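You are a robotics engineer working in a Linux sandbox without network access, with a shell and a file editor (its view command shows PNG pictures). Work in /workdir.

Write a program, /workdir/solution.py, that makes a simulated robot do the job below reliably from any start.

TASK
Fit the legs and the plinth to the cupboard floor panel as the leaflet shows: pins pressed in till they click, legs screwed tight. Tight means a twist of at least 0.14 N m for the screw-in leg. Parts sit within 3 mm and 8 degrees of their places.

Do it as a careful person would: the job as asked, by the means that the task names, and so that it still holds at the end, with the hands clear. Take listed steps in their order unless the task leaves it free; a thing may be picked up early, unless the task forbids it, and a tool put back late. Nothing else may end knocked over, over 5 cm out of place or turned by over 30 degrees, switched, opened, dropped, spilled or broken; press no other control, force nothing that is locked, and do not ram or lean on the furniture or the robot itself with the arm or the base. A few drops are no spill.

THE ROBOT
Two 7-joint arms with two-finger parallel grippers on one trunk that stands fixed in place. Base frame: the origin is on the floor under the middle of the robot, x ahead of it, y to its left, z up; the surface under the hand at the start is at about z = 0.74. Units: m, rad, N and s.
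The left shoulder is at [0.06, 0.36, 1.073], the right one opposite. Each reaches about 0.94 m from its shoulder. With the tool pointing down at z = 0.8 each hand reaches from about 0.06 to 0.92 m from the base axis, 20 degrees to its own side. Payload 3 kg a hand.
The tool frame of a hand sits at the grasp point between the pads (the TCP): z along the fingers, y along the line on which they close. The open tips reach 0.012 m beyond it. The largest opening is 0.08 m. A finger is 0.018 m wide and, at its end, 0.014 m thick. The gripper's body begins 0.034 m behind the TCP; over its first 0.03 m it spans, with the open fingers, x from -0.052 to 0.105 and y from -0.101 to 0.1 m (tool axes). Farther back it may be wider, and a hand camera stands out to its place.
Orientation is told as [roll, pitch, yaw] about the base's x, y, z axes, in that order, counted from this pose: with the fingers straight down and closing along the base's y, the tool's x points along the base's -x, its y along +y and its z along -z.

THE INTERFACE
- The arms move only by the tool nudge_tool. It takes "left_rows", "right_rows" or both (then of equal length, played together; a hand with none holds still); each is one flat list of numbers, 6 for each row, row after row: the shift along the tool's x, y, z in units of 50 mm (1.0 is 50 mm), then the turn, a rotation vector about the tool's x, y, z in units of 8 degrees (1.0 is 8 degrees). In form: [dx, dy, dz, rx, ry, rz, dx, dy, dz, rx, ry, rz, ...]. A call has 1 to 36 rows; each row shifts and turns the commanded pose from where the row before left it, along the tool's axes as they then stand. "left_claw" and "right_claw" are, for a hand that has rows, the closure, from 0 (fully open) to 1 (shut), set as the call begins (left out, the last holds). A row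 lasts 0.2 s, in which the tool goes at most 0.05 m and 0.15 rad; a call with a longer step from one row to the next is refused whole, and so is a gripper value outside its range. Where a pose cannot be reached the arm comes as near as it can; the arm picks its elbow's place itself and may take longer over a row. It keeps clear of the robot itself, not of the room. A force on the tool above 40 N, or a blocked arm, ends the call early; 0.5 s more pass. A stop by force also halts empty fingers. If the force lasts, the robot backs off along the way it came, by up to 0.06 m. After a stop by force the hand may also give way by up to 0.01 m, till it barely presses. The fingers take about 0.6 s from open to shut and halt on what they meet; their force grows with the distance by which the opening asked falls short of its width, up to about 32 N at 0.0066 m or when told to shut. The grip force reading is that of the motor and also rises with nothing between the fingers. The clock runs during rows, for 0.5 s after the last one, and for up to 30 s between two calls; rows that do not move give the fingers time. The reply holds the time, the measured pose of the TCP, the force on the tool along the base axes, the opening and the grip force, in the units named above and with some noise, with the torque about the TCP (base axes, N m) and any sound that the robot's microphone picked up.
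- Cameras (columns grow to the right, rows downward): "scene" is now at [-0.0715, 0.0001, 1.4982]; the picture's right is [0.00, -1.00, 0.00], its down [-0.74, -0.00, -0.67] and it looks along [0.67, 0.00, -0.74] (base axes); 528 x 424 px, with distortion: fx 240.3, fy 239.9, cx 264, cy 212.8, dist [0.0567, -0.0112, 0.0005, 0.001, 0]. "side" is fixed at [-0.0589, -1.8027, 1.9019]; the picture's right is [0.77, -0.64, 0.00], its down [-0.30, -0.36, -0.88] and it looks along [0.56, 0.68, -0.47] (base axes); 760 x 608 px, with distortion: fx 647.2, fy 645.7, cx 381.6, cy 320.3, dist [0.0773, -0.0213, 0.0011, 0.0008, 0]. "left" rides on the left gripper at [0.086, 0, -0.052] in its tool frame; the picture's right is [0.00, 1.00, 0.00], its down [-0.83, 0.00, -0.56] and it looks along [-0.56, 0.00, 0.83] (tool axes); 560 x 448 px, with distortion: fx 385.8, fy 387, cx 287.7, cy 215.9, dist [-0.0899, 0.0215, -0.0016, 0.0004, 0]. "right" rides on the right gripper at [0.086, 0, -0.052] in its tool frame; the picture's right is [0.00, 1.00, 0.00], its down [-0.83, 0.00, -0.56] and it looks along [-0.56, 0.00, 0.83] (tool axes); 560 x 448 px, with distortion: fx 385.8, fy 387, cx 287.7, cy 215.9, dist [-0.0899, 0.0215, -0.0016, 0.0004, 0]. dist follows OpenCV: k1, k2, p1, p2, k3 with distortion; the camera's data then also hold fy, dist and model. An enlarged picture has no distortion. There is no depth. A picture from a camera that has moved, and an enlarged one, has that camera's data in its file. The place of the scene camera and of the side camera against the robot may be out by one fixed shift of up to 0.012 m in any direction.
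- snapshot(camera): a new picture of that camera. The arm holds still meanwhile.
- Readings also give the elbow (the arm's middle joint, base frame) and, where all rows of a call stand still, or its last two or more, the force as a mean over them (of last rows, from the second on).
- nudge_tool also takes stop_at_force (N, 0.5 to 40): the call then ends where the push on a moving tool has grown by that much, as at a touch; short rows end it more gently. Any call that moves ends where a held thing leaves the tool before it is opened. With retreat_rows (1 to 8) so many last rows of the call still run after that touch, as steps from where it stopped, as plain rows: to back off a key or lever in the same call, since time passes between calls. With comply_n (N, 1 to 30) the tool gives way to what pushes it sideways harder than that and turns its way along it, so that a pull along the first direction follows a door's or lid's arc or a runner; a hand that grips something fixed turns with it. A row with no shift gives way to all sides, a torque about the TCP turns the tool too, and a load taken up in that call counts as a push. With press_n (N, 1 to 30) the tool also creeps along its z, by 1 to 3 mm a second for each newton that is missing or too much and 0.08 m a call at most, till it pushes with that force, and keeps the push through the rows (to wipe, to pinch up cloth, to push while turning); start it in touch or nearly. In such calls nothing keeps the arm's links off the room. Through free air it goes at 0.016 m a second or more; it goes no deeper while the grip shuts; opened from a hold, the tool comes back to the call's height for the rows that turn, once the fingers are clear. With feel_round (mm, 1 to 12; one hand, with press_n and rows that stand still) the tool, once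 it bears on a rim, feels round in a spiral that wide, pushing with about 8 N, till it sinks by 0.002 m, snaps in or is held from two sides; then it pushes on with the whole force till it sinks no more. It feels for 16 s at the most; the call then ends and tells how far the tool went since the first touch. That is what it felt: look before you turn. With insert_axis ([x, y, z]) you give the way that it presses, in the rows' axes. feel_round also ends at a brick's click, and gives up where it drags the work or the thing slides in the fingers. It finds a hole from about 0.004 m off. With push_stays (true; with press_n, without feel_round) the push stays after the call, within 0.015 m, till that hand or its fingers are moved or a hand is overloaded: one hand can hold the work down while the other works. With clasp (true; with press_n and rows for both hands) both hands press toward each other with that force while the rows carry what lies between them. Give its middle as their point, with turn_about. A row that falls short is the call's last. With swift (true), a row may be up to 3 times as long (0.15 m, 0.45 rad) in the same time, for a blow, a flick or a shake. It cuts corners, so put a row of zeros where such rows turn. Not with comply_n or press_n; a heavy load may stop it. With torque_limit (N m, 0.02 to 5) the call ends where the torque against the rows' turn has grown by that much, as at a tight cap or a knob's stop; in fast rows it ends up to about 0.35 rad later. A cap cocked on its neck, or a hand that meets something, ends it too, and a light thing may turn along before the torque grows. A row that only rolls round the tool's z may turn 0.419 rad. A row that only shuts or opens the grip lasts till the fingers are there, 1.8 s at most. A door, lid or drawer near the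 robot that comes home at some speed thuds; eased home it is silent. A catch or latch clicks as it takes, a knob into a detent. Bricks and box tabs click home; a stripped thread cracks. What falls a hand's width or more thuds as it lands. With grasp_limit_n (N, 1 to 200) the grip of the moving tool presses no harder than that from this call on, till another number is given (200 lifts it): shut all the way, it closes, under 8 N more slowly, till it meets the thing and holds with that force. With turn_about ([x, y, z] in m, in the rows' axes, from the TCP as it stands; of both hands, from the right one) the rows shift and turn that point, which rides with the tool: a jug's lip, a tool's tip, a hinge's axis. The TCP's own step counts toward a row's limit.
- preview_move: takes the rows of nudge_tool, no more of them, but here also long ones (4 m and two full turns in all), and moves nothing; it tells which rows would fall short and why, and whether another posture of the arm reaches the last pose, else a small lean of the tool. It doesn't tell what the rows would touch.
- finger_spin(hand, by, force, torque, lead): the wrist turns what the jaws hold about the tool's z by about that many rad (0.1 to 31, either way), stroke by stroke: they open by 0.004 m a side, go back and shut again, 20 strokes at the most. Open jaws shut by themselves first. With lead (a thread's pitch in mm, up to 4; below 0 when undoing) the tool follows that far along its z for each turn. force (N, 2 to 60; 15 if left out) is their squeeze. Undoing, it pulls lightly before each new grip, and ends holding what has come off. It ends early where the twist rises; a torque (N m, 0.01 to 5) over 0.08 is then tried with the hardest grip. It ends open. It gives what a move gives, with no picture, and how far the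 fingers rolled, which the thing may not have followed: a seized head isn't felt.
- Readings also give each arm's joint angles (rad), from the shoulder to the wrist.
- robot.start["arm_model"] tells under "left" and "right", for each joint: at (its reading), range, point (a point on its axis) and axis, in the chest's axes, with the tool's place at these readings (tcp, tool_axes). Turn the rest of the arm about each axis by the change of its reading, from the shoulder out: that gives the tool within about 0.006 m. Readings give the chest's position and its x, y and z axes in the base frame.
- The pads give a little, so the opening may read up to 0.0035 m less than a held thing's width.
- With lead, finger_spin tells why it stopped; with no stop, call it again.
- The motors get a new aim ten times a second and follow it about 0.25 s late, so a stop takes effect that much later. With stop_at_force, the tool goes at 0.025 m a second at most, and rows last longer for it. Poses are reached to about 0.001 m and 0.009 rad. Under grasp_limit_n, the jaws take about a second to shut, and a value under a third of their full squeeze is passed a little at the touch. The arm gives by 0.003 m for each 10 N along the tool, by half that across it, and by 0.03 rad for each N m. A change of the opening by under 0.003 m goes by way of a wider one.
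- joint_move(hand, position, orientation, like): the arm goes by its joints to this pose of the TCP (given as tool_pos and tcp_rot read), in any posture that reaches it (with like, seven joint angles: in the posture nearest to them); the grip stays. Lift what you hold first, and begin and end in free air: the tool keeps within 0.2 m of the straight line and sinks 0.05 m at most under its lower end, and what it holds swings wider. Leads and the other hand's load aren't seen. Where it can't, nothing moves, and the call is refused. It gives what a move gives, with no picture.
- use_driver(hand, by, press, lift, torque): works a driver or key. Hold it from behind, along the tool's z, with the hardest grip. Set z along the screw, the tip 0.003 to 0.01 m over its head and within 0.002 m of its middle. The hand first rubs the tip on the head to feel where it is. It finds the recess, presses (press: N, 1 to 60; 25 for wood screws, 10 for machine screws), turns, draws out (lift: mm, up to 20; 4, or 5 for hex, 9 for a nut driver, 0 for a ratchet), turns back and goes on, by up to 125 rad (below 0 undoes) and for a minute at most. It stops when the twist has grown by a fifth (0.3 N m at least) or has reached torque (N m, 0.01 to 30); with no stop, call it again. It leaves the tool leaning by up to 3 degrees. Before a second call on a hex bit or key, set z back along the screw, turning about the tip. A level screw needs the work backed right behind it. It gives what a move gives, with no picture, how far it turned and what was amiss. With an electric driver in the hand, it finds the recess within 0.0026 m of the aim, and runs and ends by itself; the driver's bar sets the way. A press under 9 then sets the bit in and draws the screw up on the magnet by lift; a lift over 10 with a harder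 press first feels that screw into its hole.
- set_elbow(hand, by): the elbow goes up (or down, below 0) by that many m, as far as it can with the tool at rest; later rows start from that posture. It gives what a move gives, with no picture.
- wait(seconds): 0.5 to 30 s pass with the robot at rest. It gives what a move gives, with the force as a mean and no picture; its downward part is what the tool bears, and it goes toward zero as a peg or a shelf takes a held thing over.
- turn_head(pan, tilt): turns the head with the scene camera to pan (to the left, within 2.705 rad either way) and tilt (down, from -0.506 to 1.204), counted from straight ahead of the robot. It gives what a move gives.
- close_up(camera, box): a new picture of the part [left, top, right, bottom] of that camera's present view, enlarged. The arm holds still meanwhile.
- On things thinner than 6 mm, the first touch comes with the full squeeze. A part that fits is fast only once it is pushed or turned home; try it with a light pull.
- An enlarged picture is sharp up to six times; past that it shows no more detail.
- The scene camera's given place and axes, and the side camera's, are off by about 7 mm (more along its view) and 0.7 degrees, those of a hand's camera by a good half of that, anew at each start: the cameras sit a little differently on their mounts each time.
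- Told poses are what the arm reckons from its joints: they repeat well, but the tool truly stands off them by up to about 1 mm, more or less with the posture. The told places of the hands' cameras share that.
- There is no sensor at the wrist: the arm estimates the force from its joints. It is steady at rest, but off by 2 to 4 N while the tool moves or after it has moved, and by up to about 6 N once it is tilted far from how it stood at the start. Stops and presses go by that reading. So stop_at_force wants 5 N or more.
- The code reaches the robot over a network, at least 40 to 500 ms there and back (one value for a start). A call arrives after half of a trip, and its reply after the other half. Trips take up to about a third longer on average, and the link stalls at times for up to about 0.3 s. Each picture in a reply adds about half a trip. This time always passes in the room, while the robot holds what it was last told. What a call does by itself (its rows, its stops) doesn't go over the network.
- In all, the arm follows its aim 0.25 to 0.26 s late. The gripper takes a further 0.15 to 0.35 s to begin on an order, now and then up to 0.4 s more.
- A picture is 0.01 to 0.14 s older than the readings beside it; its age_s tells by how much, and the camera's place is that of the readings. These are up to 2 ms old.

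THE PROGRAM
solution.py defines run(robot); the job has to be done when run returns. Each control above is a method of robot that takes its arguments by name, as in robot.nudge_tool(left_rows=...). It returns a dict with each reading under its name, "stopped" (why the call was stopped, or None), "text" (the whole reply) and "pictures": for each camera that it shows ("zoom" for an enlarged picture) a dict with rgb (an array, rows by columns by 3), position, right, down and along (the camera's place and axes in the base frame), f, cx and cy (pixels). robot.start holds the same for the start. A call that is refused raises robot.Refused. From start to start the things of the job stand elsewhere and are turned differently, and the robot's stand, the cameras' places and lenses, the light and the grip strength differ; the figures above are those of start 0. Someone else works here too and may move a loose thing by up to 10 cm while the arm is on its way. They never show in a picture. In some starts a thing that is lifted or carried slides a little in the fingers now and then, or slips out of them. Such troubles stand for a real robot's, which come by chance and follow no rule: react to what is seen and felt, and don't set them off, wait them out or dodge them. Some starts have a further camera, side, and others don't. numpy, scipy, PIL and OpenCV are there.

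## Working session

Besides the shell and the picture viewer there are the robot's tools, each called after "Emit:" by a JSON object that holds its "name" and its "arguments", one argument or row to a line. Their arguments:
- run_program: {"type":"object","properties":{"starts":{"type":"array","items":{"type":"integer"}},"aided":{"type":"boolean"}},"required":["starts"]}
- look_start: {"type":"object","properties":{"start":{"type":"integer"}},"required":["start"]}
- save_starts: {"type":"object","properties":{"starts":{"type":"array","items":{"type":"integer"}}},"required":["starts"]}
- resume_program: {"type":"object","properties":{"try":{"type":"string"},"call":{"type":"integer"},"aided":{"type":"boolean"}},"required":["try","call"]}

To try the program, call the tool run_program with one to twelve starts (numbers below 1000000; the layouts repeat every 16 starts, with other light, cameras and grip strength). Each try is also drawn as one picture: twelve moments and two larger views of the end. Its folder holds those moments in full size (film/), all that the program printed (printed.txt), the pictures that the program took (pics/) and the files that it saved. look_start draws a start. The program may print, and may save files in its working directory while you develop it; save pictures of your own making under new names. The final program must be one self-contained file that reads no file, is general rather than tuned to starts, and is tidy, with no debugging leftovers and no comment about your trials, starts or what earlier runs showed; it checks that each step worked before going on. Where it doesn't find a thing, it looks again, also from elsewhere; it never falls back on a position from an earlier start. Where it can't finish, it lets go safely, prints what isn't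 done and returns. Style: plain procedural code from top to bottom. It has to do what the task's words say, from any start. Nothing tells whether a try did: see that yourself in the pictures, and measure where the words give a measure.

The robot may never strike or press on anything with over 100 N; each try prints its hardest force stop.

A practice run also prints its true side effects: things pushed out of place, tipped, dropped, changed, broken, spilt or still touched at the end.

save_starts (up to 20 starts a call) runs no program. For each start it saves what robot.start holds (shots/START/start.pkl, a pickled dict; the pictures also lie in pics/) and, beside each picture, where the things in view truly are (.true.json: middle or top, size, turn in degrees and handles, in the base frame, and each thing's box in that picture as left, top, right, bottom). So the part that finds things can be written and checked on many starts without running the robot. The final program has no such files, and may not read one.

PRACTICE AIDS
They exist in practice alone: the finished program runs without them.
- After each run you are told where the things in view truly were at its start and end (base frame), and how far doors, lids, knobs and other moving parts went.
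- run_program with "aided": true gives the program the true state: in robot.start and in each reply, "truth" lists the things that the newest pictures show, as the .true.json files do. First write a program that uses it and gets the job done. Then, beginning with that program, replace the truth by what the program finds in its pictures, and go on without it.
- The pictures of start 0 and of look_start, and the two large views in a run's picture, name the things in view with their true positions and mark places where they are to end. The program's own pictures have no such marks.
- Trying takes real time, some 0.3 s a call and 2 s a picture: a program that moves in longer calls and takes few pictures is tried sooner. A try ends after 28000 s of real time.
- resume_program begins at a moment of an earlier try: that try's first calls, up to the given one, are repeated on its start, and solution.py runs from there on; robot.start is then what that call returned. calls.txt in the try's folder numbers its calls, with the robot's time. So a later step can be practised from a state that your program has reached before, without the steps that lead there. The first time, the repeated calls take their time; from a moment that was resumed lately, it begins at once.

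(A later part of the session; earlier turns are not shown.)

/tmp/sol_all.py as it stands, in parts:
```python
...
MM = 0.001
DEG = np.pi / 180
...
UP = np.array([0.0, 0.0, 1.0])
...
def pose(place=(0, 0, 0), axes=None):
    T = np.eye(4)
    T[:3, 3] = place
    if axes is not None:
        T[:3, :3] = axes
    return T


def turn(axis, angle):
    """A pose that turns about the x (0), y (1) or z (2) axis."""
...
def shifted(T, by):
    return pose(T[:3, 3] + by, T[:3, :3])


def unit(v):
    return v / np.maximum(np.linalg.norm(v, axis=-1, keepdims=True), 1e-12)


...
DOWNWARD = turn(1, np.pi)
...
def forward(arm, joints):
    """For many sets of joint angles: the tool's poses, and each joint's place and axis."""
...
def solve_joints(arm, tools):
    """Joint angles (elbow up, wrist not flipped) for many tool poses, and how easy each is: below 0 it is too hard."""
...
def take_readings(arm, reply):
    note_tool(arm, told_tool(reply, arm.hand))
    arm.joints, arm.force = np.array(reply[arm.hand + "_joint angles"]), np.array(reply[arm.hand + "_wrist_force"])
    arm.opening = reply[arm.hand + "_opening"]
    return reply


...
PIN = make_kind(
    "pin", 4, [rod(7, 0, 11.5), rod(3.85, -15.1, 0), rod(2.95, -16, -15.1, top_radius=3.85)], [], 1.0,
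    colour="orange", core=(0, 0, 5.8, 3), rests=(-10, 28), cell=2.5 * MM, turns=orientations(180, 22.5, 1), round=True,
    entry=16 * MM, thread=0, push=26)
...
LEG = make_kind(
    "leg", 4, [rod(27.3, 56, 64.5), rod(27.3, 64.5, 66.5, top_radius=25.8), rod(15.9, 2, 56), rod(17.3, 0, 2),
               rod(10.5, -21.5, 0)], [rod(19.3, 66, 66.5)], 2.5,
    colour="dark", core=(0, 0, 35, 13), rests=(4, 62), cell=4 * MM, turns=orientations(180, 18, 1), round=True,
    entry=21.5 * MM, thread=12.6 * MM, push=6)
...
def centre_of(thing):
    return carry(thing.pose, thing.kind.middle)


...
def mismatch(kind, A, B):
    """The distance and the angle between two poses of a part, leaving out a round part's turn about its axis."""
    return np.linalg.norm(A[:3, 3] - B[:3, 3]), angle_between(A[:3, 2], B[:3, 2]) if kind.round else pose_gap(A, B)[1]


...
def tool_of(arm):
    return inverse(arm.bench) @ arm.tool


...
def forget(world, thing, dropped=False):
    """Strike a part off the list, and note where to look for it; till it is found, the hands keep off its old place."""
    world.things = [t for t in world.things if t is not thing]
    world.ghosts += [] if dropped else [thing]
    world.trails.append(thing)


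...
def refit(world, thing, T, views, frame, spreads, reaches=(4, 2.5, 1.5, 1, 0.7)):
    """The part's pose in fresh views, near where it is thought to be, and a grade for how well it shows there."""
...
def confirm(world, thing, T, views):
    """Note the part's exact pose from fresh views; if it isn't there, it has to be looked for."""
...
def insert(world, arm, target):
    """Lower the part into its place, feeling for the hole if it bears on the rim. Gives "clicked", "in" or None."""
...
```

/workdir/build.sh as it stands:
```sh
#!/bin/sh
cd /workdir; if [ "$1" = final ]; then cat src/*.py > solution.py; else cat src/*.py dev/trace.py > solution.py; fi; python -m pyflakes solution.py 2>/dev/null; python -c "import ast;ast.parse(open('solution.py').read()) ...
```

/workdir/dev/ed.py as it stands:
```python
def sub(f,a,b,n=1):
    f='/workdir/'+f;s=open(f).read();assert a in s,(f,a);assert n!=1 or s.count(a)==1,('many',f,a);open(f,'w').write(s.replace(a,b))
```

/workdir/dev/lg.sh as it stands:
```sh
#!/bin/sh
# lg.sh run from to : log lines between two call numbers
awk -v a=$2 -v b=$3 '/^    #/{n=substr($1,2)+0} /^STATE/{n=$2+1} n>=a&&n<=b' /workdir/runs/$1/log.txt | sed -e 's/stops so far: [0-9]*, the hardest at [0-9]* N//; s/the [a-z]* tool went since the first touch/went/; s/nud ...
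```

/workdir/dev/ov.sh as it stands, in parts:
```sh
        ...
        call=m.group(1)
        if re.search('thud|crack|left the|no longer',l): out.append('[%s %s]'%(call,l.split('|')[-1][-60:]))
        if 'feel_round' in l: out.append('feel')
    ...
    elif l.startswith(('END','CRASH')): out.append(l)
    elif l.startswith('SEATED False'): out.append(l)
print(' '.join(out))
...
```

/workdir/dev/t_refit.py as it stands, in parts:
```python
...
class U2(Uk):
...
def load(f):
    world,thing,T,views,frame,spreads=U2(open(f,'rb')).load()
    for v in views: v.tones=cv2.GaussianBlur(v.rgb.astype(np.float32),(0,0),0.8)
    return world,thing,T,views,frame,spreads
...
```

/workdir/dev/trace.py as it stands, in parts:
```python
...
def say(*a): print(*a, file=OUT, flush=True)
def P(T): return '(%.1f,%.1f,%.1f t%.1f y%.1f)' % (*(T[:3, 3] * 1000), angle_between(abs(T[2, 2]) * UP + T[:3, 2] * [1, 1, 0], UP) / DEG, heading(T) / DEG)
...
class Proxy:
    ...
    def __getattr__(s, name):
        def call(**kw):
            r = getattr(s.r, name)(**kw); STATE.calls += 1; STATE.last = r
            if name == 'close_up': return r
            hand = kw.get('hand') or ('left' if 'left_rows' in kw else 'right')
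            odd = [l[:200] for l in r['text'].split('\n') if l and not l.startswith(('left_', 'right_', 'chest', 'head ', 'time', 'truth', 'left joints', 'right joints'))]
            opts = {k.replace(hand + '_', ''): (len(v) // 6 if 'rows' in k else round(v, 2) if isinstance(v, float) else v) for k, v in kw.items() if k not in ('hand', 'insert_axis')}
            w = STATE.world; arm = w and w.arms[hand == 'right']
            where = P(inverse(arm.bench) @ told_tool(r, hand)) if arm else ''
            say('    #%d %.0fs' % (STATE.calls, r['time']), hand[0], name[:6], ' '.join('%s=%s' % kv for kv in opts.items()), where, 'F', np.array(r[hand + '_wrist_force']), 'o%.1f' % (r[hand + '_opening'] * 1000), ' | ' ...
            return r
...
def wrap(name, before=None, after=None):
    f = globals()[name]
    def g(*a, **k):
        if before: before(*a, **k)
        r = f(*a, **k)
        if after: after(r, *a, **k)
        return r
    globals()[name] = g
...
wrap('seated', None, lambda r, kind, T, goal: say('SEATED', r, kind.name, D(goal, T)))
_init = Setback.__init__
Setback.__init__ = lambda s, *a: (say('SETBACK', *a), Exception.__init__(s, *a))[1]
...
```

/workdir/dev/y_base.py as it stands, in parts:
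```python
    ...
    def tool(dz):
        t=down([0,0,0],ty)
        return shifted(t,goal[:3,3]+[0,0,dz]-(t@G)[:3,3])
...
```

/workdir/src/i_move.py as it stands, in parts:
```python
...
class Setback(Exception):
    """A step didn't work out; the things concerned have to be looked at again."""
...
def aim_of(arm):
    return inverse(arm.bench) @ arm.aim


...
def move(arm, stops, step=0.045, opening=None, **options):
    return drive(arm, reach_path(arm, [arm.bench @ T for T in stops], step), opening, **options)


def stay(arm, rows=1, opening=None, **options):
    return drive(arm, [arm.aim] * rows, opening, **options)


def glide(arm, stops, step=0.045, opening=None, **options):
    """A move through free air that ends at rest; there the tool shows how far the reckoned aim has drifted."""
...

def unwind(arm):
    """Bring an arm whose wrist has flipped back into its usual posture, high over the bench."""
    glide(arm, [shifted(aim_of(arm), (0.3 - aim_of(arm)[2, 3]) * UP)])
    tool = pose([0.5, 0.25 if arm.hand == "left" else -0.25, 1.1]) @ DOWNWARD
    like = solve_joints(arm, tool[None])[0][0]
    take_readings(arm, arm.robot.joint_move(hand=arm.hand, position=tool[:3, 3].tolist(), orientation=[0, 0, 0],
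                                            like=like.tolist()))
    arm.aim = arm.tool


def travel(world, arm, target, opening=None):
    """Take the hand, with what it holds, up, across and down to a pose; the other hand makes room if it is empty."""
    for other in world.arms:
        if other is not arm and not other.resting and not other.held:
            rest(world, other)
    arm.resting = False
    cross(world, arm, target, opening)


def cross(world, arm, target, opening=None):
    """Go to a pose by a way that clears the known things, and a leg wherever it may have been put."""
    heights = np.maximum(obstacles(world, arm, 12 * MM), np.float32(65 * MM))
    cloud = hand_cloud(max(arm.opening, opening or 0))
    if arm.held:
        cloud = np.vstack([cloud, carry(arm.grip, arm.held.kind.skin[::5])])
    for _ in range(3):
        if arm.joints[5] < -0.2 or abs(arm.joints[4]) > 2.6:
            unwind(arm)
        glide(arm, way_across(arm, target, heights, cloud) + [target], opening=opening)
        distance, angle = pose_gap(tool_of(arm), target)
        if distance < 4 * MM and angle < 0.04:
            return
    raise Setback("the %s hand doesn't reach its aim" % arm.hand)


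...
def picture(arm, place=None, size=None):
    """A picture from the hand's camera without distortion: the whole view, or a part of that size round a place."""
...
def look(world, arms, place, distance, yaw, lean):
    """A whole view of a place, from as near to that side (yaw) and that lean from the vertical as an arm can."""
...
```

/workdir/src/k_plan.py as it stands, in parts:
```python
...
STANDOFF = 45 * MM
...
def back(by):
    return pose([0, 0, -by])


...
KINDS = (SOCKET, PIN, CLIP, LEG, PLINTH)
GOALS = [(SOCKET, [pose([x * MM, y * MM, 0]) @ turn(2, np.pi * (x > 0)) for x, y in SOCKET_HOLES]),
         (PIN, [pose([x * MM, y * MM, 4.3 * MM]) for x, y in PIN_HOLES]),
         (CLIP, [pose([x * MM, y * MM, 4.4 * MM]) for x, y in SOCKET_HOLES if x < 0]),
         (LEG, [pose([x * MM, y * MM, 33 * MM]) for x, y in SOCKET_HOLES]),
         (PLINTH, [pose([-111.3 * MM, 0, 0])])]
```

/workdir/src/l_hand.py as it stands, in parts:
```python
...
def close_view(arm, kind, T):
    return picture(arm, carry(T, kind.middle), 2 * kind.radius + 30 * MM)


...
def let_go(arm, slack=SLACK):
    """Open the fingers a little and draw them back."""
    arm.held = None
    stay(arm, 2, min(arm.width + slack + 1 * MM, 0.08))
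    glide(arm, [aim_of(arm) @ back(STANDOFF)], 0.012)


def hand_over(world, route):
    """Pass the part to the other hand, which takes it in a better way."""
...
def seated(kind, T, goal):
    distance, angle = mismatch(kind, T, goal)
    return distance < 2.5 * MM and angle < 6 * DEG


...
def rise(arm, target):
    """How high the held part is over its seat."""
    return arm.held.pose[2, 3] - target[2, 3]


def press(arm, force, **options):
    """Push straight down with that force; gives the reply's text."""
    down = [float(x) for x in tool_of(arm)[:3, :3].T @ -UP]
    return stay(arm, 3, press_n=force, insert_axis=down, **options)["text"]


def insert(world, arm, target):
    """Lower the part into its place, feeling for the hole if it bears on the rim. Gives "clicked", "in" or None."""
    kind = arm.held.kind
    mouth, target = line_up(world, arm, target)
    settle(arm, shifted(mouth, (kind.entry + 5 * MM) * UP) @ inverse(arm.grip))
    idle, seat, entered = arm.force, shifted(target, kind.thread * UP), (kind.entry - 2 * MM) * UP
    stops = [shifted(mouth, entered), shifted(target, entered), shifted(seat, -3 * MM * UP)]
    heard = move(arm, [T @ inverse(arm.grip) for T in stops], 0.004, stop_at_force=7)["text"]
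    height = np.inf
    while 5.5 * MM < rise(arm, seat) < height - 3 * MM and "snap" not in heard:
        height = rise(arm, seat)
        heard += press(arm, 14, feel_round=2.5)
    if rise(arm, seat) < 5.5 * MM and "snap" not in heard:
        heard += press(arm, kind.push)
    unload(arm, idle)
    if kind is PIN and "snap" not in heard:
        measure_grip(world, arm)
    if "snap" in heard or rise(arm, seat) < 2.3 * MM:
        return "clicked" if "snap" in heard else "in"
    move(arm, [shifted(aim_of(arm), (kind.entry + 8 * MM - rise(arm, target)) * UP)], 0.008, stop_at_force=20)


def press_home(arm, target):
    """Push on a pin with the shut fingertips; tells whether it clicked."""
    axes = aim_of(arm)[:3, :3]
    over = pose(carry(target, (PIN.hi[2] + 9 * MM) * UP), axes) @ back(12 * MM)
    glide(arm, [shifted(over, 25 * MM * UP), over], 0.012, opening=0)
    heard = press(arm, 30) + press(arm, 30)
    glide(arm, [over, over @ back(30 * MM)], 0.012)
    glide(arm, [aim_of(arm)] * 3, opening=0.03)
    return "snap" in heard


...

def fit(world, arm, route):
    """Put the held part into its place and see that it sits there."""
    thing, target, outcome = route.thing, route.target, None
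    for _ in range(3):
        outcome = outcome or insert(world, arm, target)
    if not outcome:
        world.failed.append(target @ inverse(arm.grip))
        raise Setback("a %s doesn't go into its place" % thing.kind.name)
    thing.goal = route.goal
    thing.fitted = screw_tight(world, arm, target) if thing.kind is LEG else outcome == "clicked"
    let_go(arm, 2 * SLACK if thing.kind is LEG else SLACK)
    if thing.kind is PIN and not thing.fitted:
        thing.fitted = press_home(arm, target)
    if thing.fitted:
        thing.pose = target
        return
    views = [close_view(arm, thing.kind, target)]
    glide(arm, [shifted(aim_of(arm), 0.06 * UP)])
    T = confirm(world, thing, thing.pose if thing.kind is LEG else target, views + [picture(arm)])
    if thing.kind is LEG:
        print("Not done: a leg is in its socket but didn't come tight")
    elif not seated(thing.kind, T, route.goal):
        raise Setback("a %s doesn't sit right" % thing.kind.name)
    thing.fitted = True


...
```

View /workdir/v/o.png

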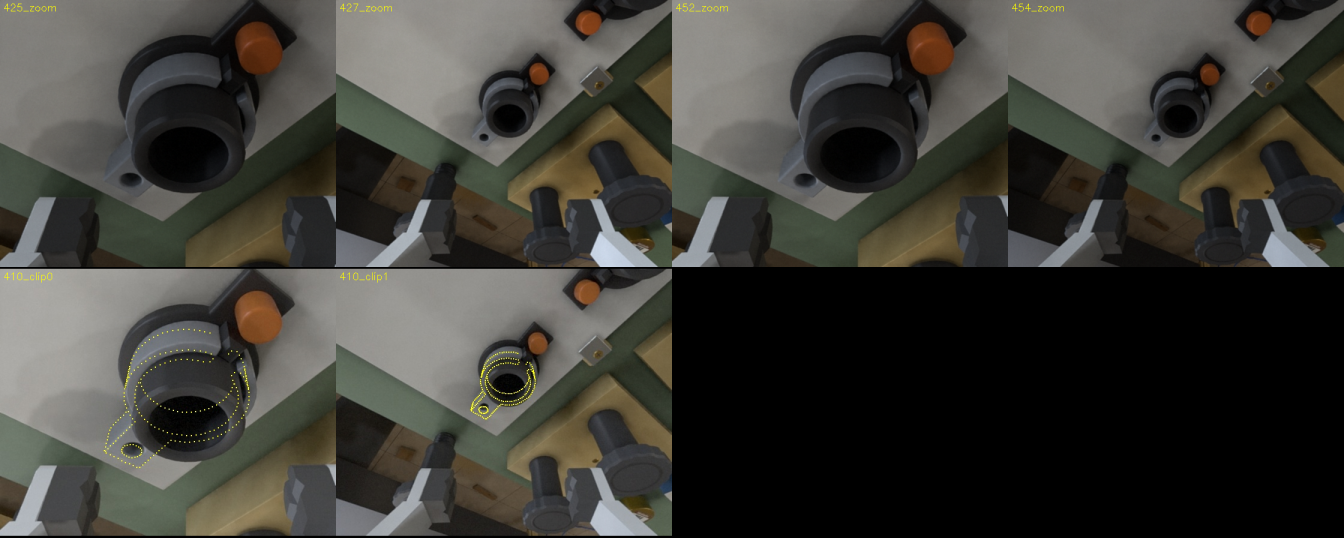

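```bash
cd /workdir; export OMP_NUM_THREADS=1 OPENBLAS_NUM_THREADS=1; grep -h "out of reach" runs/020*/log.txt | cut -c1-260; cat > dev/t_arm.py <<'E'
import sys;sys.path.insert(0,'/workdir/dev')
from t_refit import *
np.set_printoptions(precision=2)
worst=[]
for f in sorted(glob.glob('/workdir/runs/%s*/dbg/state*.pkl'%sys.argv[1])):
    w=U2(open(f,'rb')).load()
    for a in w.arms:
        j=solve_joints(a,a.tool[None])[0][0]
        d=np.linalg.norm(forward(a,np.array([j,a.joints]))[1][0,3]-forward(a,np.array([j,a.joints]))[1][1,3])
        if d>0.1: print(f[14:26],f[-7:-4],a.hand[0],a.joints,j,'%.2f'%d,P(tool_of(a)))
print(w.arms[0].limits.T,w.arms[0].axes[[0,2]])
E
python dev/t_arm.py 020 | cut -c1-170 | tail -40
```

```text
    #345 678s l nudge_ rows=15 (-36.5,-59.2,107.2 t0.3 y31.8) F [-2.5 -1.1 -2.4] o46.3 left hand out of reach, approached as far as the arm can: row 11 (row 11: joint 1 at its end (1 is at the shoulder); short by 0.01 m and 0.017 rad)
    #346 679s l nudge_ rows=6 (-36.3,-58.7,107.0 t0.3 y32.3) F [-2.6 -1.1 -2.5] o46.3 left hand out of reach, approached as far as the arm can: row 2 (row 2: joint 1 at its end (1 is at the shoulder); short by 0.026 m and 0.07 rad)
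    #347 680s l nudge_ rows=6 (-36.3,-58.7,107.0 t0.3 y32.8) F [-3.2 -0.7 -2.2] o46.3 left hand out of reach, approached as far as the arm can: row 2 (row 2: joint 1 at its end (1 is at the shoulder); short by 0.026 m and 0.07 rad)
020_start22/ 322 l [-0.27  0.57  0.92  2.09 -0.62  0.79 -1.4 ] [ 0.53  0.36  0.09  2.12 -0.02  0.67 -1.8 ] 0.12 (-61.0,-104.7,124.7 t0.9 y40.8)
020_start23/ 076 r [-0.73 -0.91  0.49  2.82  0.41  1.21 -0.56] [-0.28 -0.82  0.08  2.83  0.06  1.13 -0.26] 0.12 (-242.2,-399.1,291.9 t0.1 y-180.0)
020_start23/ 098 r [-0.73 -0.91  0.49  2.82  0.41  1.21 -0.56] [-0.28 -0.82  0.08  2.83  0.06  1.13 -0.26] 0.12 (-242.2,-399.1,291.9 t0.1 y-180.0)
020_start23/ 122 l [ 0.26 -0.89 -0.44  2.82 -0.36  1.19  0.12] [-0.32 -0.82  0.11  2.83  0.09  1.13 -0.28] 0.15 (-241.8,439.6,290.8 t0.4 y-179.8)
020_start23/ 122 r [-1.86 -0.87  2.07  1.79  0.87  1.06 -0.48] [ 0.3   0.5   0.08  1.85 -0.05  0.81  0.06] 0.19 (61.9,-104.0,133.4 t1.0 y-160.2)
020_start23/ 148 r [-0.95 -1.02  0.68  2.8   0.59  1.31 -0.72] [-0.28 -0.81  0.08  2.83  0.06  1.13 -0.25] 0.19 (-241.6,-399.0,291.6 t0.2 y-180.0)
020_start23/ 174 l [ 0.4  -0.93 -0.57  2.81 -0.47  1.22  0.2 ] [-0.33 -0.8   0.11  2.83  0.1   1.11 -0.29] 0.19 (-238.7,441.4,289.5 t0.3 y179.8)
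020_start23/ 174 r [-1.87 -0.85  2.19  1.94  0.97  0.88 -0.22] [ 0.31  0.54  0.08  2.01 -0.01  0.59  0.38] 0.19 (26.8,-107.3,66.9 t1.8 y-179.3)
020_start23/ 199 l [ 0.4  -0.93 -0.57  2.81 -0.47  1.22  0.2 ] [-0.33 -0.8   0.11  2.83  0.1   1.11 -0.29] 0.19 (-238.7,441.4,289.5 t0.3 y179.8)
020_start23/ 199 r [-1.83 -1.11  2.24  1.4   0.9   1.1   0.26] [ 0.61  0.84  0.08  1.45 -0.08  0.88  0.73] 0.15 (28.1,107.5,65.3 t1.5 y179.4)
020_start23/ 217 l [ 0.4  -0.93 -0.57  2.81 -0.47  1.22  0.2 ] [-0.33 -0.8   0.11  2.83  0.1   1.11 -0.29] 0.19 (-238.7,441.4,289.5 t0.3 y179.8)
020_start23/ 217 r [-0.92  0.62  0.94  2.09 -0.71  0.8  -1.98] [-0.09  0.37  0.08  2.13 -0.04  0.65 -2.42] 0.13 (40.4,-341.5,112.4 t0.6 y-40.1)
020_start23/ 239 l [ 0.4  -0.93 -0.57  2.81 -0.47  1.22  0.2 ] [-0.33 -0.8   0.11  2.83  0.1   1.11 -0.29] 0.19 (-238.7,441.4,289.5 t0.3 y179.8)
020_start23/ 239 r [-0.01  0.98  0.89  1.65 -0.89  0.96 -1.76] [ 0.65  0.71  0.08  1.71 -0.06  0.73 -2.21] 0.14 (-24.2,104.6,64.8 t0.5 y-10.3)
020_start23/ 258 r [-2.46  1.13  2.36  2.78 -0.7   1.4   0.42] [-0.29 -0.81  0.08  2.84  0.07  1.12 -0.27] 0.28 (-242.0,-399.9,290.5 t0.2 y-179.9)
020_start23/ 284 l [ 0.65 -1.1  -0.75  2.79 -0.67  1.38  0.41] [-0.31 -0.82  0.11  2.84  0.08  1.13 -0.27] 0.27 (-242.2,439.0,291.0 t0.4 y-179.8)
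020_start23/ 284 r [-0.32  0.79  0.83  1.85 -0.59  1.09  0.42] [ 0.34  0.57  0.08  1.88 -0.01  0.97  0.06] 0.13 (-8.3,-100.7,69.5 t16.0 y-158.5)
020_start23/ 312 l [ 2.46 -0.8  -1.88  2.17 -0.98  0.96  1.15] [ 0.41  0.27  0.11  2.24 -0.06  0.63  0.55] 0.21 (-60.9,104.3,127.7 t0.3 y179.0)
020_start23/ 312 r [-0.77 -0.92  0.52  2.81  0.44  1.22 -0.6 ] [-0.29 -0.81  0.08  2.83  0.07  1.12 -0.27] 0.13 (-241.1,-400.5,291.0 t0.3 y-179.9)
020_start23/ 332 l [ 2.75 -0.94 -2.41  1.64 -0.79  0.87  2.06] [ 0.12  0.76  0.11  1.69 -0.13  0.7   1.7 ] 0.11 (127.1,229.3,40.4 t0.4 y-99.7)
020_start23/ 332 r [-0.77 -0.92  0.52  2.81  0.44  1.22 -0.6 ] [-0.29 -0.81  0.08  2.83  0.07  1.12 -0.27] 0.13 (-241.1,-400.5,291.0 t0.3 y-179.9)
020_start23/ 359 l [ 2.62 -1.43 -1.76  1.91 -1.5   1.35  0.5 ] [ 0.51  0.55  0.11  2.02 -0.11  0.57 -0.17] 0.31 (-41.8,31.3,57.6 t0.3 y130.3)
020_start23/ 359 r [-0.76 -0.92  0.52  2.81  0.44  1.22 -0.59] [-0.29 -0.81  0.08  2.83  0.07  1.12 -0.27] 0.13 (-241.3,-400.4,291.0 t0.3 y-179.9)
020_start23/ 387 l [ 0.96 -1.43 -0.93  2.74 -0.91  1.68  0.65] [-0.32 -0.82  0.11  2.84  0.1   1.13 -0.29] 0.40 (-242.6,440.4,289.7 t0.4 y-180.0)
020_start23/ 413 l [ 0.96 -1.43 -0.93  2.74 -0.91  1.67  0.65] [-0.32 -0.82  0.11  2.84  0.09  1.13 -0.29] 0.40 (-242.6,440.3,289.7 t0.4 y-180.0)
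020_start23/ 427 l [ 0.96 -1.43 -0.93  2.74 -0.91  1.67  0.65] [-0.32 -0.82  0.11  2.84  0.1   1.13 -0.29] 0.40 (-242.6,440.3,289.7 t0.4 y-180.0)
020_start23/ 445 l [ 0.96 -1.43 -0.92  2.74 -0.91  1.67  0.64] [-0.32 -0.82  0.11  2.84  0.1   1.13 -0.29] 0.40 (-242.6,440.3,289.7 t0.4 y-180.0)
020_start23/ 468 l [ 0.96 -1.43 -0.92  2.74 -0.91  1.67  0.64] [-0.32 -0.82  0.11  2.84  0.1   1.13 -0.29] 0.40 (-242.6,440.3,289.7 t0.4 y-180.0)
020_start23/ 468 r [-1.96 -0.68  2.4   1.78  0.24  1.33 -0.55] [ 0.46  0.53  0.08  1.79 -0.21  1.32 -0.23] 0.12 (-43.5,-84.6,122.5 t29.5 y-129.4)
020_start23/ 494 l [ 0.96 -1.43 -0.92  2.74 -0.91  1.67  0.64] [-0.32 -0.82  0.11  2.84  0.1   1.13 -0.29] 0.40 (-242.6,440.3,289.7 t0.4 y-180.0)
020_start23/ 494 r [-1.77 -0.99  1.92  1.8   1.04  1.16  0.14] [ 0.3   0.47  0.08  1.87 -0.05  0.79  0.76] 0.22 (61.6,-105.0,143.7 t0.3 y159.8)
020_start23/ 523 l [ 0.96 -1.43 -0.92  2.74 -0.91  1.67  0.64] [-0.32 -0.82  0.11  2.84  0.1   1.13 -0.29] 0.40 (-242.6,440.3,289.7 t0.4 y-180.0)
020_start23/ 523 r [-1.39 -0.73  1.83  2.24  0.94  0.93  0.11] [ 0.38  0.2   0.08  2.31 -0.02  0.63  0.75] 0.21 (-61.0,-104.3,141.2 t0.4 y164.3)
020_start23/ 552 l [ 0.96 -1.43 -0.92  2.74 -0.91  1.67  0.64] [-0.32 -0.82  0.11  2.84  0.1   1.13 -0.29] 0.40 (-242.6,440.3,289.7 t0.4 y-180.0)
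020_start23/ 552 r [-1.82 -1.16  2.02  1.27  1.03  1.3  -0.61] [ 0.58  0.79  0.08  1.34 -0.07  1.01 -0.14] 0.16 (61.8,105.0,142.3 t0.4 y-133.0)
020_start23/ 584 l [ 0.96 -1.43 -0.92  2.74 -0.91  1.67  0.64] [-0.32 -0.82  0.11  2.84  0.1   1.13 -0.29] 0.40 (-242.6,440.3,289.7 t0.4 y-180.0)
020_start23/ 584 r [-1.46 -0.93  2.01  1.76  0.94  1.11 -0.59] [ 0.68  0.5   0.08  1.83 -0.05  0.82 -0.03] 0.20 (-60.9,105.8,142.4 t0.1 y-133.2)
[[-2.86 -1.73 -2.86  0.1  -2.86 -0.58 -3.65]
 [ 2.86  1.73  2.86  3.04  2.86  3.12  2.08]] [[ 0.    0.   -1.  ]
 [-0.01  0.   -1.  ]]
```

```bash
cd /workdir; for s in 16 18 19 20 21 22 23; do grep -A7 " finger " runs/020_start$s/log.txt | grep -E "finger |SEATED|refit" | awk '/finger /{if(b)print o,b; o=$1" "$3" "substr($0,index($0,"fingers"),200); b=0;next} /refit/{if($4>b)b=$4}  END{print o,b}' | sed 's/stops so far[^|]*//; s/the twist at the wrist rose to the//' | tr '\n' ';' | sed 's/fingers rolled: //g; s/strokes: //g; s/stopped: //g'; echo; done | cut -c1-600; dev/lg.sh 020_start22 480 503 170
```

```text
#412 l 18.902 | 8 |  torque asked for 0.77;#435 r 17.453 | 7 0.80;#437 r 1.239 | 3 |  torque asked for 0.82;#459 r 17.628 | 7 0.77;#464 r 1.222 | 3 |  torque asked for 0.79;#487 l 19.059 | 8 |  torque asked for 0.76;
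#364 r 17.453 | 7 0.82;#370 r 1.641 | 3 |  torque asked for 0.83;#392 r 17.628 | 7 0.80;#396 r 1.222 | 3 |  torque asked for 0.80;#422 l 18.727 | 8 |  torque asked for 0.76;#445 r 17.104 | 6 0.81;#449 r 1.518 | 3 |  torque asked for 0.79;
#407 r 17.453 | 7 0.78;#412 r 1.623 | 3 |  torque asked for 0.85;#442 r 17.628 | 7 0.81;#448 r 1.222 | 3 |  torque asked for 0.79;#471 l 18.605 | 8 |  torque asked for 0.80;#494 l 18.78 | 8 |  torque asked for 0.83;
#387 r 17.802 | 7 0.81;#391 r 0.733 | 2 |  torque asked for 0.82;#414 r 17.802 | 7 0.81;#418 r 1.239 | 3 |  torque asked for 0.78;#440 r 17.279 | 7 0.82;#444 r 1.641 | 3 |  torque asked for 0.81;#472 r 17.453 | 7 0.82;#478 r 1.623 | 3 |  torque asked for 0.82;
#368 l 18.989 | 8 |  torque asked for 0.79;#397 r 17.453 | 7 0.81;#401 r 1.134 | 3 |  torque asked for 0.83;#428 r 17.453 | 7 0.80;#432 r 1.239 | 3 |  torque asked for 0.80;#455 l 18.902 | 8 |  torque asked for 0.84;
#369 l 19.007 | 8 |  torque asked for 0.76;#396 r 17.279 | 7 0.79;#400 r 1.641 | 3 |  torque asked for 0.85;#427 r 17.279 | 7 0.82;#431 r 1.518 | 3 |  torque asked for 0.85;#457 l 18.727 | 8 |  torque asked for 0.70;
#487 r 17.628 | 7 0.77;#491 r 1.239 | 3 |  torque asked for 0.81;#514 r 17.802 | 7 0.77;#520 r 1.222 | 3 |  torque asked for 0.79;#545 r 17.279 | 7 0.77;#549 r 1.641 | 3 |  torque asked for 0.83;#574 r 17.279 | 7 0.77;#581 r 1.641 | 3 |  torque asked for 0.83;
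#480 1265s l rows=7 saf=7 (-119.0,-1.1,93.9 t0.1 y90.0) F [ 1.1 -1.3 -1. ] o16.0 STOP row 7
#481 1266s l rows=3 press_n=14 (-118.9,-1.0,93.6 t0.2 y90.1) F [-2.2 0.9 10.6] o16.0 
 held at (-111.1,0.2,3.7 t0.1 y0.0)
#482 1267s l rows=1 (-119.0,-0.8,94.5 t0.5 y90.0) F [ 0.9 0.2 -2.5] o16.0 
#483 1268s l rows=2 saf=20 (-119.0,-0.8,105.3 t0.5 y90.0) F [ 1. -0.6 -4.3] o16.0 
INSERT None
#484 1272s r rows=15 (-241.0,-549.6,291.9 t0.3 y-180.0) F [1.3 1.8 0.1] o80.0 
#485 1274s l rows=9 (-118.5,-1.1,131.4 t0.5 y90.0) F [ 0.9 -1.3 -3.7] o16.0 
#486 1276s l rows=8 (-119.4,-0.7,137.1 t0.3 y90.2) F [ 0.8 -1.9 -2.9] o16.0 
#487 1280s r rows=15 claw=0.0 (-149.6,-205.5,235.3 t14.2 y-109.9) F [-0.2 -0.8 0.3] o80.0 
 refit plinth grade 0.92 (-111.5,3.7,47.4 t1.6 y0.1) moved [ 0.5 -0. 0. 0. 1.6 -0. ]
 refit plinth grade 0.93 (-111.4,5.0,47.2 t1.9 y0.2) moved [ 1.4 0.1 0.2 0. 1.9 -0.1]
 grip [ 4.5 7.8 89.8] axis [ -3.3 -0. -99.9]
 lineup mouth (-111.3,0.0,0.0 t0.0 y0.0) seat (-111.3,0.0,0.0 t0.0 y0.0)
#490 1282s l rows=4 (-120.0,-1.2,101.9 t1.5 y90.1) F [ 1.8 -1.4 -1.9] o16.0 
#491 1283s l rows=2 (-119.5,-1.2,102.5 t1.9 y90.1) F [ 0.9 -0.4 -3.6] o16.0 
#492 1284s l rows=2 (-118.3,-2.1,102.4 t1.9 y90.1) F [-0.2 -0.5 -4. ] o16.0 
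#493 1286s l rows=2 (-119.1,-1.4,101.6 t1.9 y90.1) F [-0.6 0.1 -3.7] o16.0 
#494 1288s l rows=7 saf=7 (-118.8,-1.6,88.7 t2.0 y90.1) F [-0.7 1.1 3.6] o16.0 
#495 1289s l rows=3 press_n=14 (-118.6,-1.7,88.7 t1.9 y90.0) F [-3.1 1.8 13.4] o16.0 
 held at (-111.3,-0.1,-1.3 t0.3 y-0.1)
#496 1290s l rows=1 (-118.8,-1.6,91.9 t1.9 y90.0) F [ 2.3 -0.8 -5.2] o16.0 
INSERT in
#497 1291s l rows=2 claw=0.7 (-118.8,-1.4,92.4 t1.9 y90.0) F [ 1.7 -1. -0.3] o24.0 
#498 1293s l rows=6 (-119.3,-0.3,136.8 t1.9 y90.0) F [ 0.4 -1.2 0.4] o24.0 
#500 1294s l rows=4 (-119.8,-0.6,197.5 t2.0 y90.0) F [ 0.7 -1.2 -0.5] o24.0 
 refit plinth grade 0.92 (-110.6,-0.2,0.2 t0.1 y-0.1) moved [ 0.6 -0.2 0.2 0.1 -0.1 -0.1]
SEATED True plinth [ 0.7 -0.2 0.2 0.1 -0.1 -0.1]
#502 1298s l rows=16 (-242.7,290.1,291.0 t0.3 y-179.9) F [-0.2 -0.7 0.6] o24.0 
#503 1302s r rows=15 (-241.0,-549.4,291.7 t0.1 y179.9) F [ 1.5 2.3 -0.2] o80.0 
END real 1433 cpu 117 calls 503
```

```bash
cd /workdir; cat > /tmp/e1.py <<'E'
import sys;sys.path.insert(0,'/workdir/dev')
from ed import sub
sub('src/k_plan.py','pose([x * MM, y * MM, 0]) @ turn(2, np.pi * (x > 0))','pose([x * MM, y * MM, 0.7 * MM]) @ turn(2, np.pi * (x > 0))')
sub('src/k_plan.py','y * MM, 4.3 * MM]','y * MM, 4.7 * MM]')
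sub('src/k_plan.py','y * MM, 4.4 * MM]','y * MM, 5.5 * MM]')
sub('src/k_plan.py','y * MM, 33 * MM]','y * MM, 34.2 * MM]')
s=open('src/i_move.py').read()
a=s.index('def unwind');b=s.index('def travel')
s=s[:a]+'''def wound_up(arm):
    """Whether the arm has drifted out of its usual posture, with the elbow swung out or a joint flipped over."""
    usual = solve_joints(arm, arm.tool[None])[0][0]
    elbows = forward(arm, np.array([usual, arm.joints]))[1][:, 3]
    return np.linalg.norm(elbows[0] - elbows[1]) > (0.2 if arm.held else 0.1) or abs(usual - arm.joints)[[0, 4]].max() > 1.5


def unwind(arm):
    """Bring the arm back into its usual posture, high over the bench."""
    glide(arm, [shifted(aim_of(arm), (0.34 - aim_of(arm)[2, 3]) * UP)])
    place = [0.58, 0.25 if arm.hand == "left" else -0.25, 1.12]
    usual = solve_joints(arm, (pose(place) @ DOWNWARD)[None])[0][0]
    try:
        take_readings(arm, arm.robot.joint_move(hand=arm.hand, position=place, orientation=[0, 0, 0], like=usual.tolist()))
    except arm.robot.Refused:
        take_readings(arm, arm.robot.set_elbow(hand=arm.hand, by=0.3))
    arm.aim = arm.tool


'''+s[b:]
open('src/i_move.py','w').write(s)
sub('src/i_move.py','''    for _ in range(3):
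        if arm.joints[5] < -0.2 or abs(arm.joints[4]) > 2.6:
''','''    for attempt in range(3):
        if attempt == 2 or wound_up(arm):
''')
sub('src/l_hand.py','''    glide(arm, [aim_of(arm) @ back(STANDOFF)], 0.012)


def hand_over''','''    clear = aim_of(arm) @ back(STANDOFF)
    if move(arm, [clear, clear], 0.012)["stopped"]:
        glide(arm, [clear], 0.012)


def hand_over''')
sub('src/l_hand.py','''    distance, angle = mismatch(kind, T, goal)
    return distance < 2.5 * MM and angle < 6 * DEG
''','''    distance, angle = mismatch(kind, T, goal)
    return distance < 3 * MM and abs(T[2, 3] - goal[2, 3]) < 2 * MM and angle < 6 * DEG
''')
sub('src/l_hand.py','''    """Push straight down with that force; gives the reply's text."""
    down = [float(x) for x in tool_of(arm)[:3, :3].T @ -UP]
    return stay(arm, 3, press_n=force, insert_axis=down, **options)["text"]
''','''    """Push down with that force; gives the reply's text. Under the load the arm yields outward, so aim a little inward."""
    inward = unit((arm.points[0] - arm.tool[:3, 3]) * [1, 1, 0]) * (0 if "feel_round" in options else 0.3)
    return stay(arm, 3, press_n=force, insert_axis=(unit(inward - UP) @ arm.tool[:3, :3]).tolist(), **options)["text"]
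''')
sub('src/l_hand.py','''    height = np.inf
    while''','''    height = np.inf
    if 5.5 * MM < rise(arm, seat) < (kind.entry - kind.thread - 4 * MM):
        heard += press(arm, 10)
    while''')
sub('src/l_hand.py','''    if "snap" in heard or rise(arm, seat) < 2.3 * MM:''','''    if "snap" in heard or rise(arm, seat) < (5.5 if kind is PIN else 2) * MM:''')
sub('src/l_hand.py','''    heard = press(arm, 30) + press(arm, 30)
''','''    heard = move(arm, [shifted(over, -5 * MM * UP)], 0.003, stop_at_force=6)["text"] + press(arm, 30) + press(arm, 30)
''')
sub('src/l_hand.py','''def fit(world, arm, route):''','''def check_seat(world, arm, thing, target):
    """See that a part sits in its place, from more sides if it doesn't show well."""
    views = [close_view(arm, thing.kind, target)]
    glide(arm, [shifted(aim_of(arm), 0.06 * UP)])
    views.append(picture(arm))
    for yaw in (-150, -30, 90, None):
        thing.pose, grade = refit(world, thing, target, views, target, (1.5, 1.5, 1, 0.5, 0.5, 3), (2.5, 1.5, 1, 0.7))
        if grade > 0.55 and seated(thing.kind, thing.pose, thing.goal):
            return
        if yaw is not None:
            views += look(world, [arm], centre_of(thing), 0.18 + thing.kind.radius, yaw * DEG, 30 * DEG)
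    forget(world, thing)
    raise Setback("a %s doesn't sit right" % thing.kind.name)


def fit(world, arm, route):''')
sub('src/l_hand.py','''    if thing.fitted:
        thing.pose = target
        return
    views = [close_view(arm, thing.kind, target)]
    glide(arm, [shifted(aim_of(arm), 0.06 * UP)])
    T = confirm(world, thing, thing.pose if thing.kind is LEG else target, views + [picture(arm)])
    if thing.kind is LEG:
        print("Not done: a leg is in its socket but didn't come tight")
    elif not seated(thing.kind, T, route.goal):
        raise Setback("a %s doesn't sit right" % thing.kind.name)
    thing.fitted = True
''','''    if thing.fitted:
        thing.pose = target
    elif thing.kind is LEG:
        confirm(world, thing, thing.pose, [close_view(arm, LEG, thing.pose)])
        print("Not done: a leg is in its socket but didn't come tight")
    else:
        check_seat(world, arm, thing, target)
    thing.fitted = True
''')
sub('dev/trace.py',"'o%.1f' % (r[hand + '_opening'] * 1000), ' | '.join(odd))","'o%.1f' % (r[hand + '_opening'] * 1000), ' | '.join(odd), np.array(r[hand + '_joint angles']) if name != 'nudge_tool' and name != 'wait' or 'reach' in r['text'] else '')")
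sub('dev/trace.py',"_init = Setback","wrap('unwind', lambda arm: say('UNWIND', arm.hand, arm.joints))\n_init = Setback")
sub('dev/ov.sh',"    elif l.startswith('SEATED False')","    elif l.startswith('UNWIND'): out.append('unwind')\n    elif l.startswith('SEATED False')")
sub('dev/ov.sh',"thud|crack|left the|no longer","thud|crack|left the|no longer|leant|out of reach|passed its limit")
E
python /tmp/e1.py; ./build.sh; cat dev/ed.py
```

```text
2056 solution.py
def sub(f,a,b,n=1):
    f='/workdir/'+f;s=open(f).read();assert a in s,(f,a);assert n!=1 or s.count(a)==1,('many',f,a);open(f,'w').write(s.replace(a,b))
```

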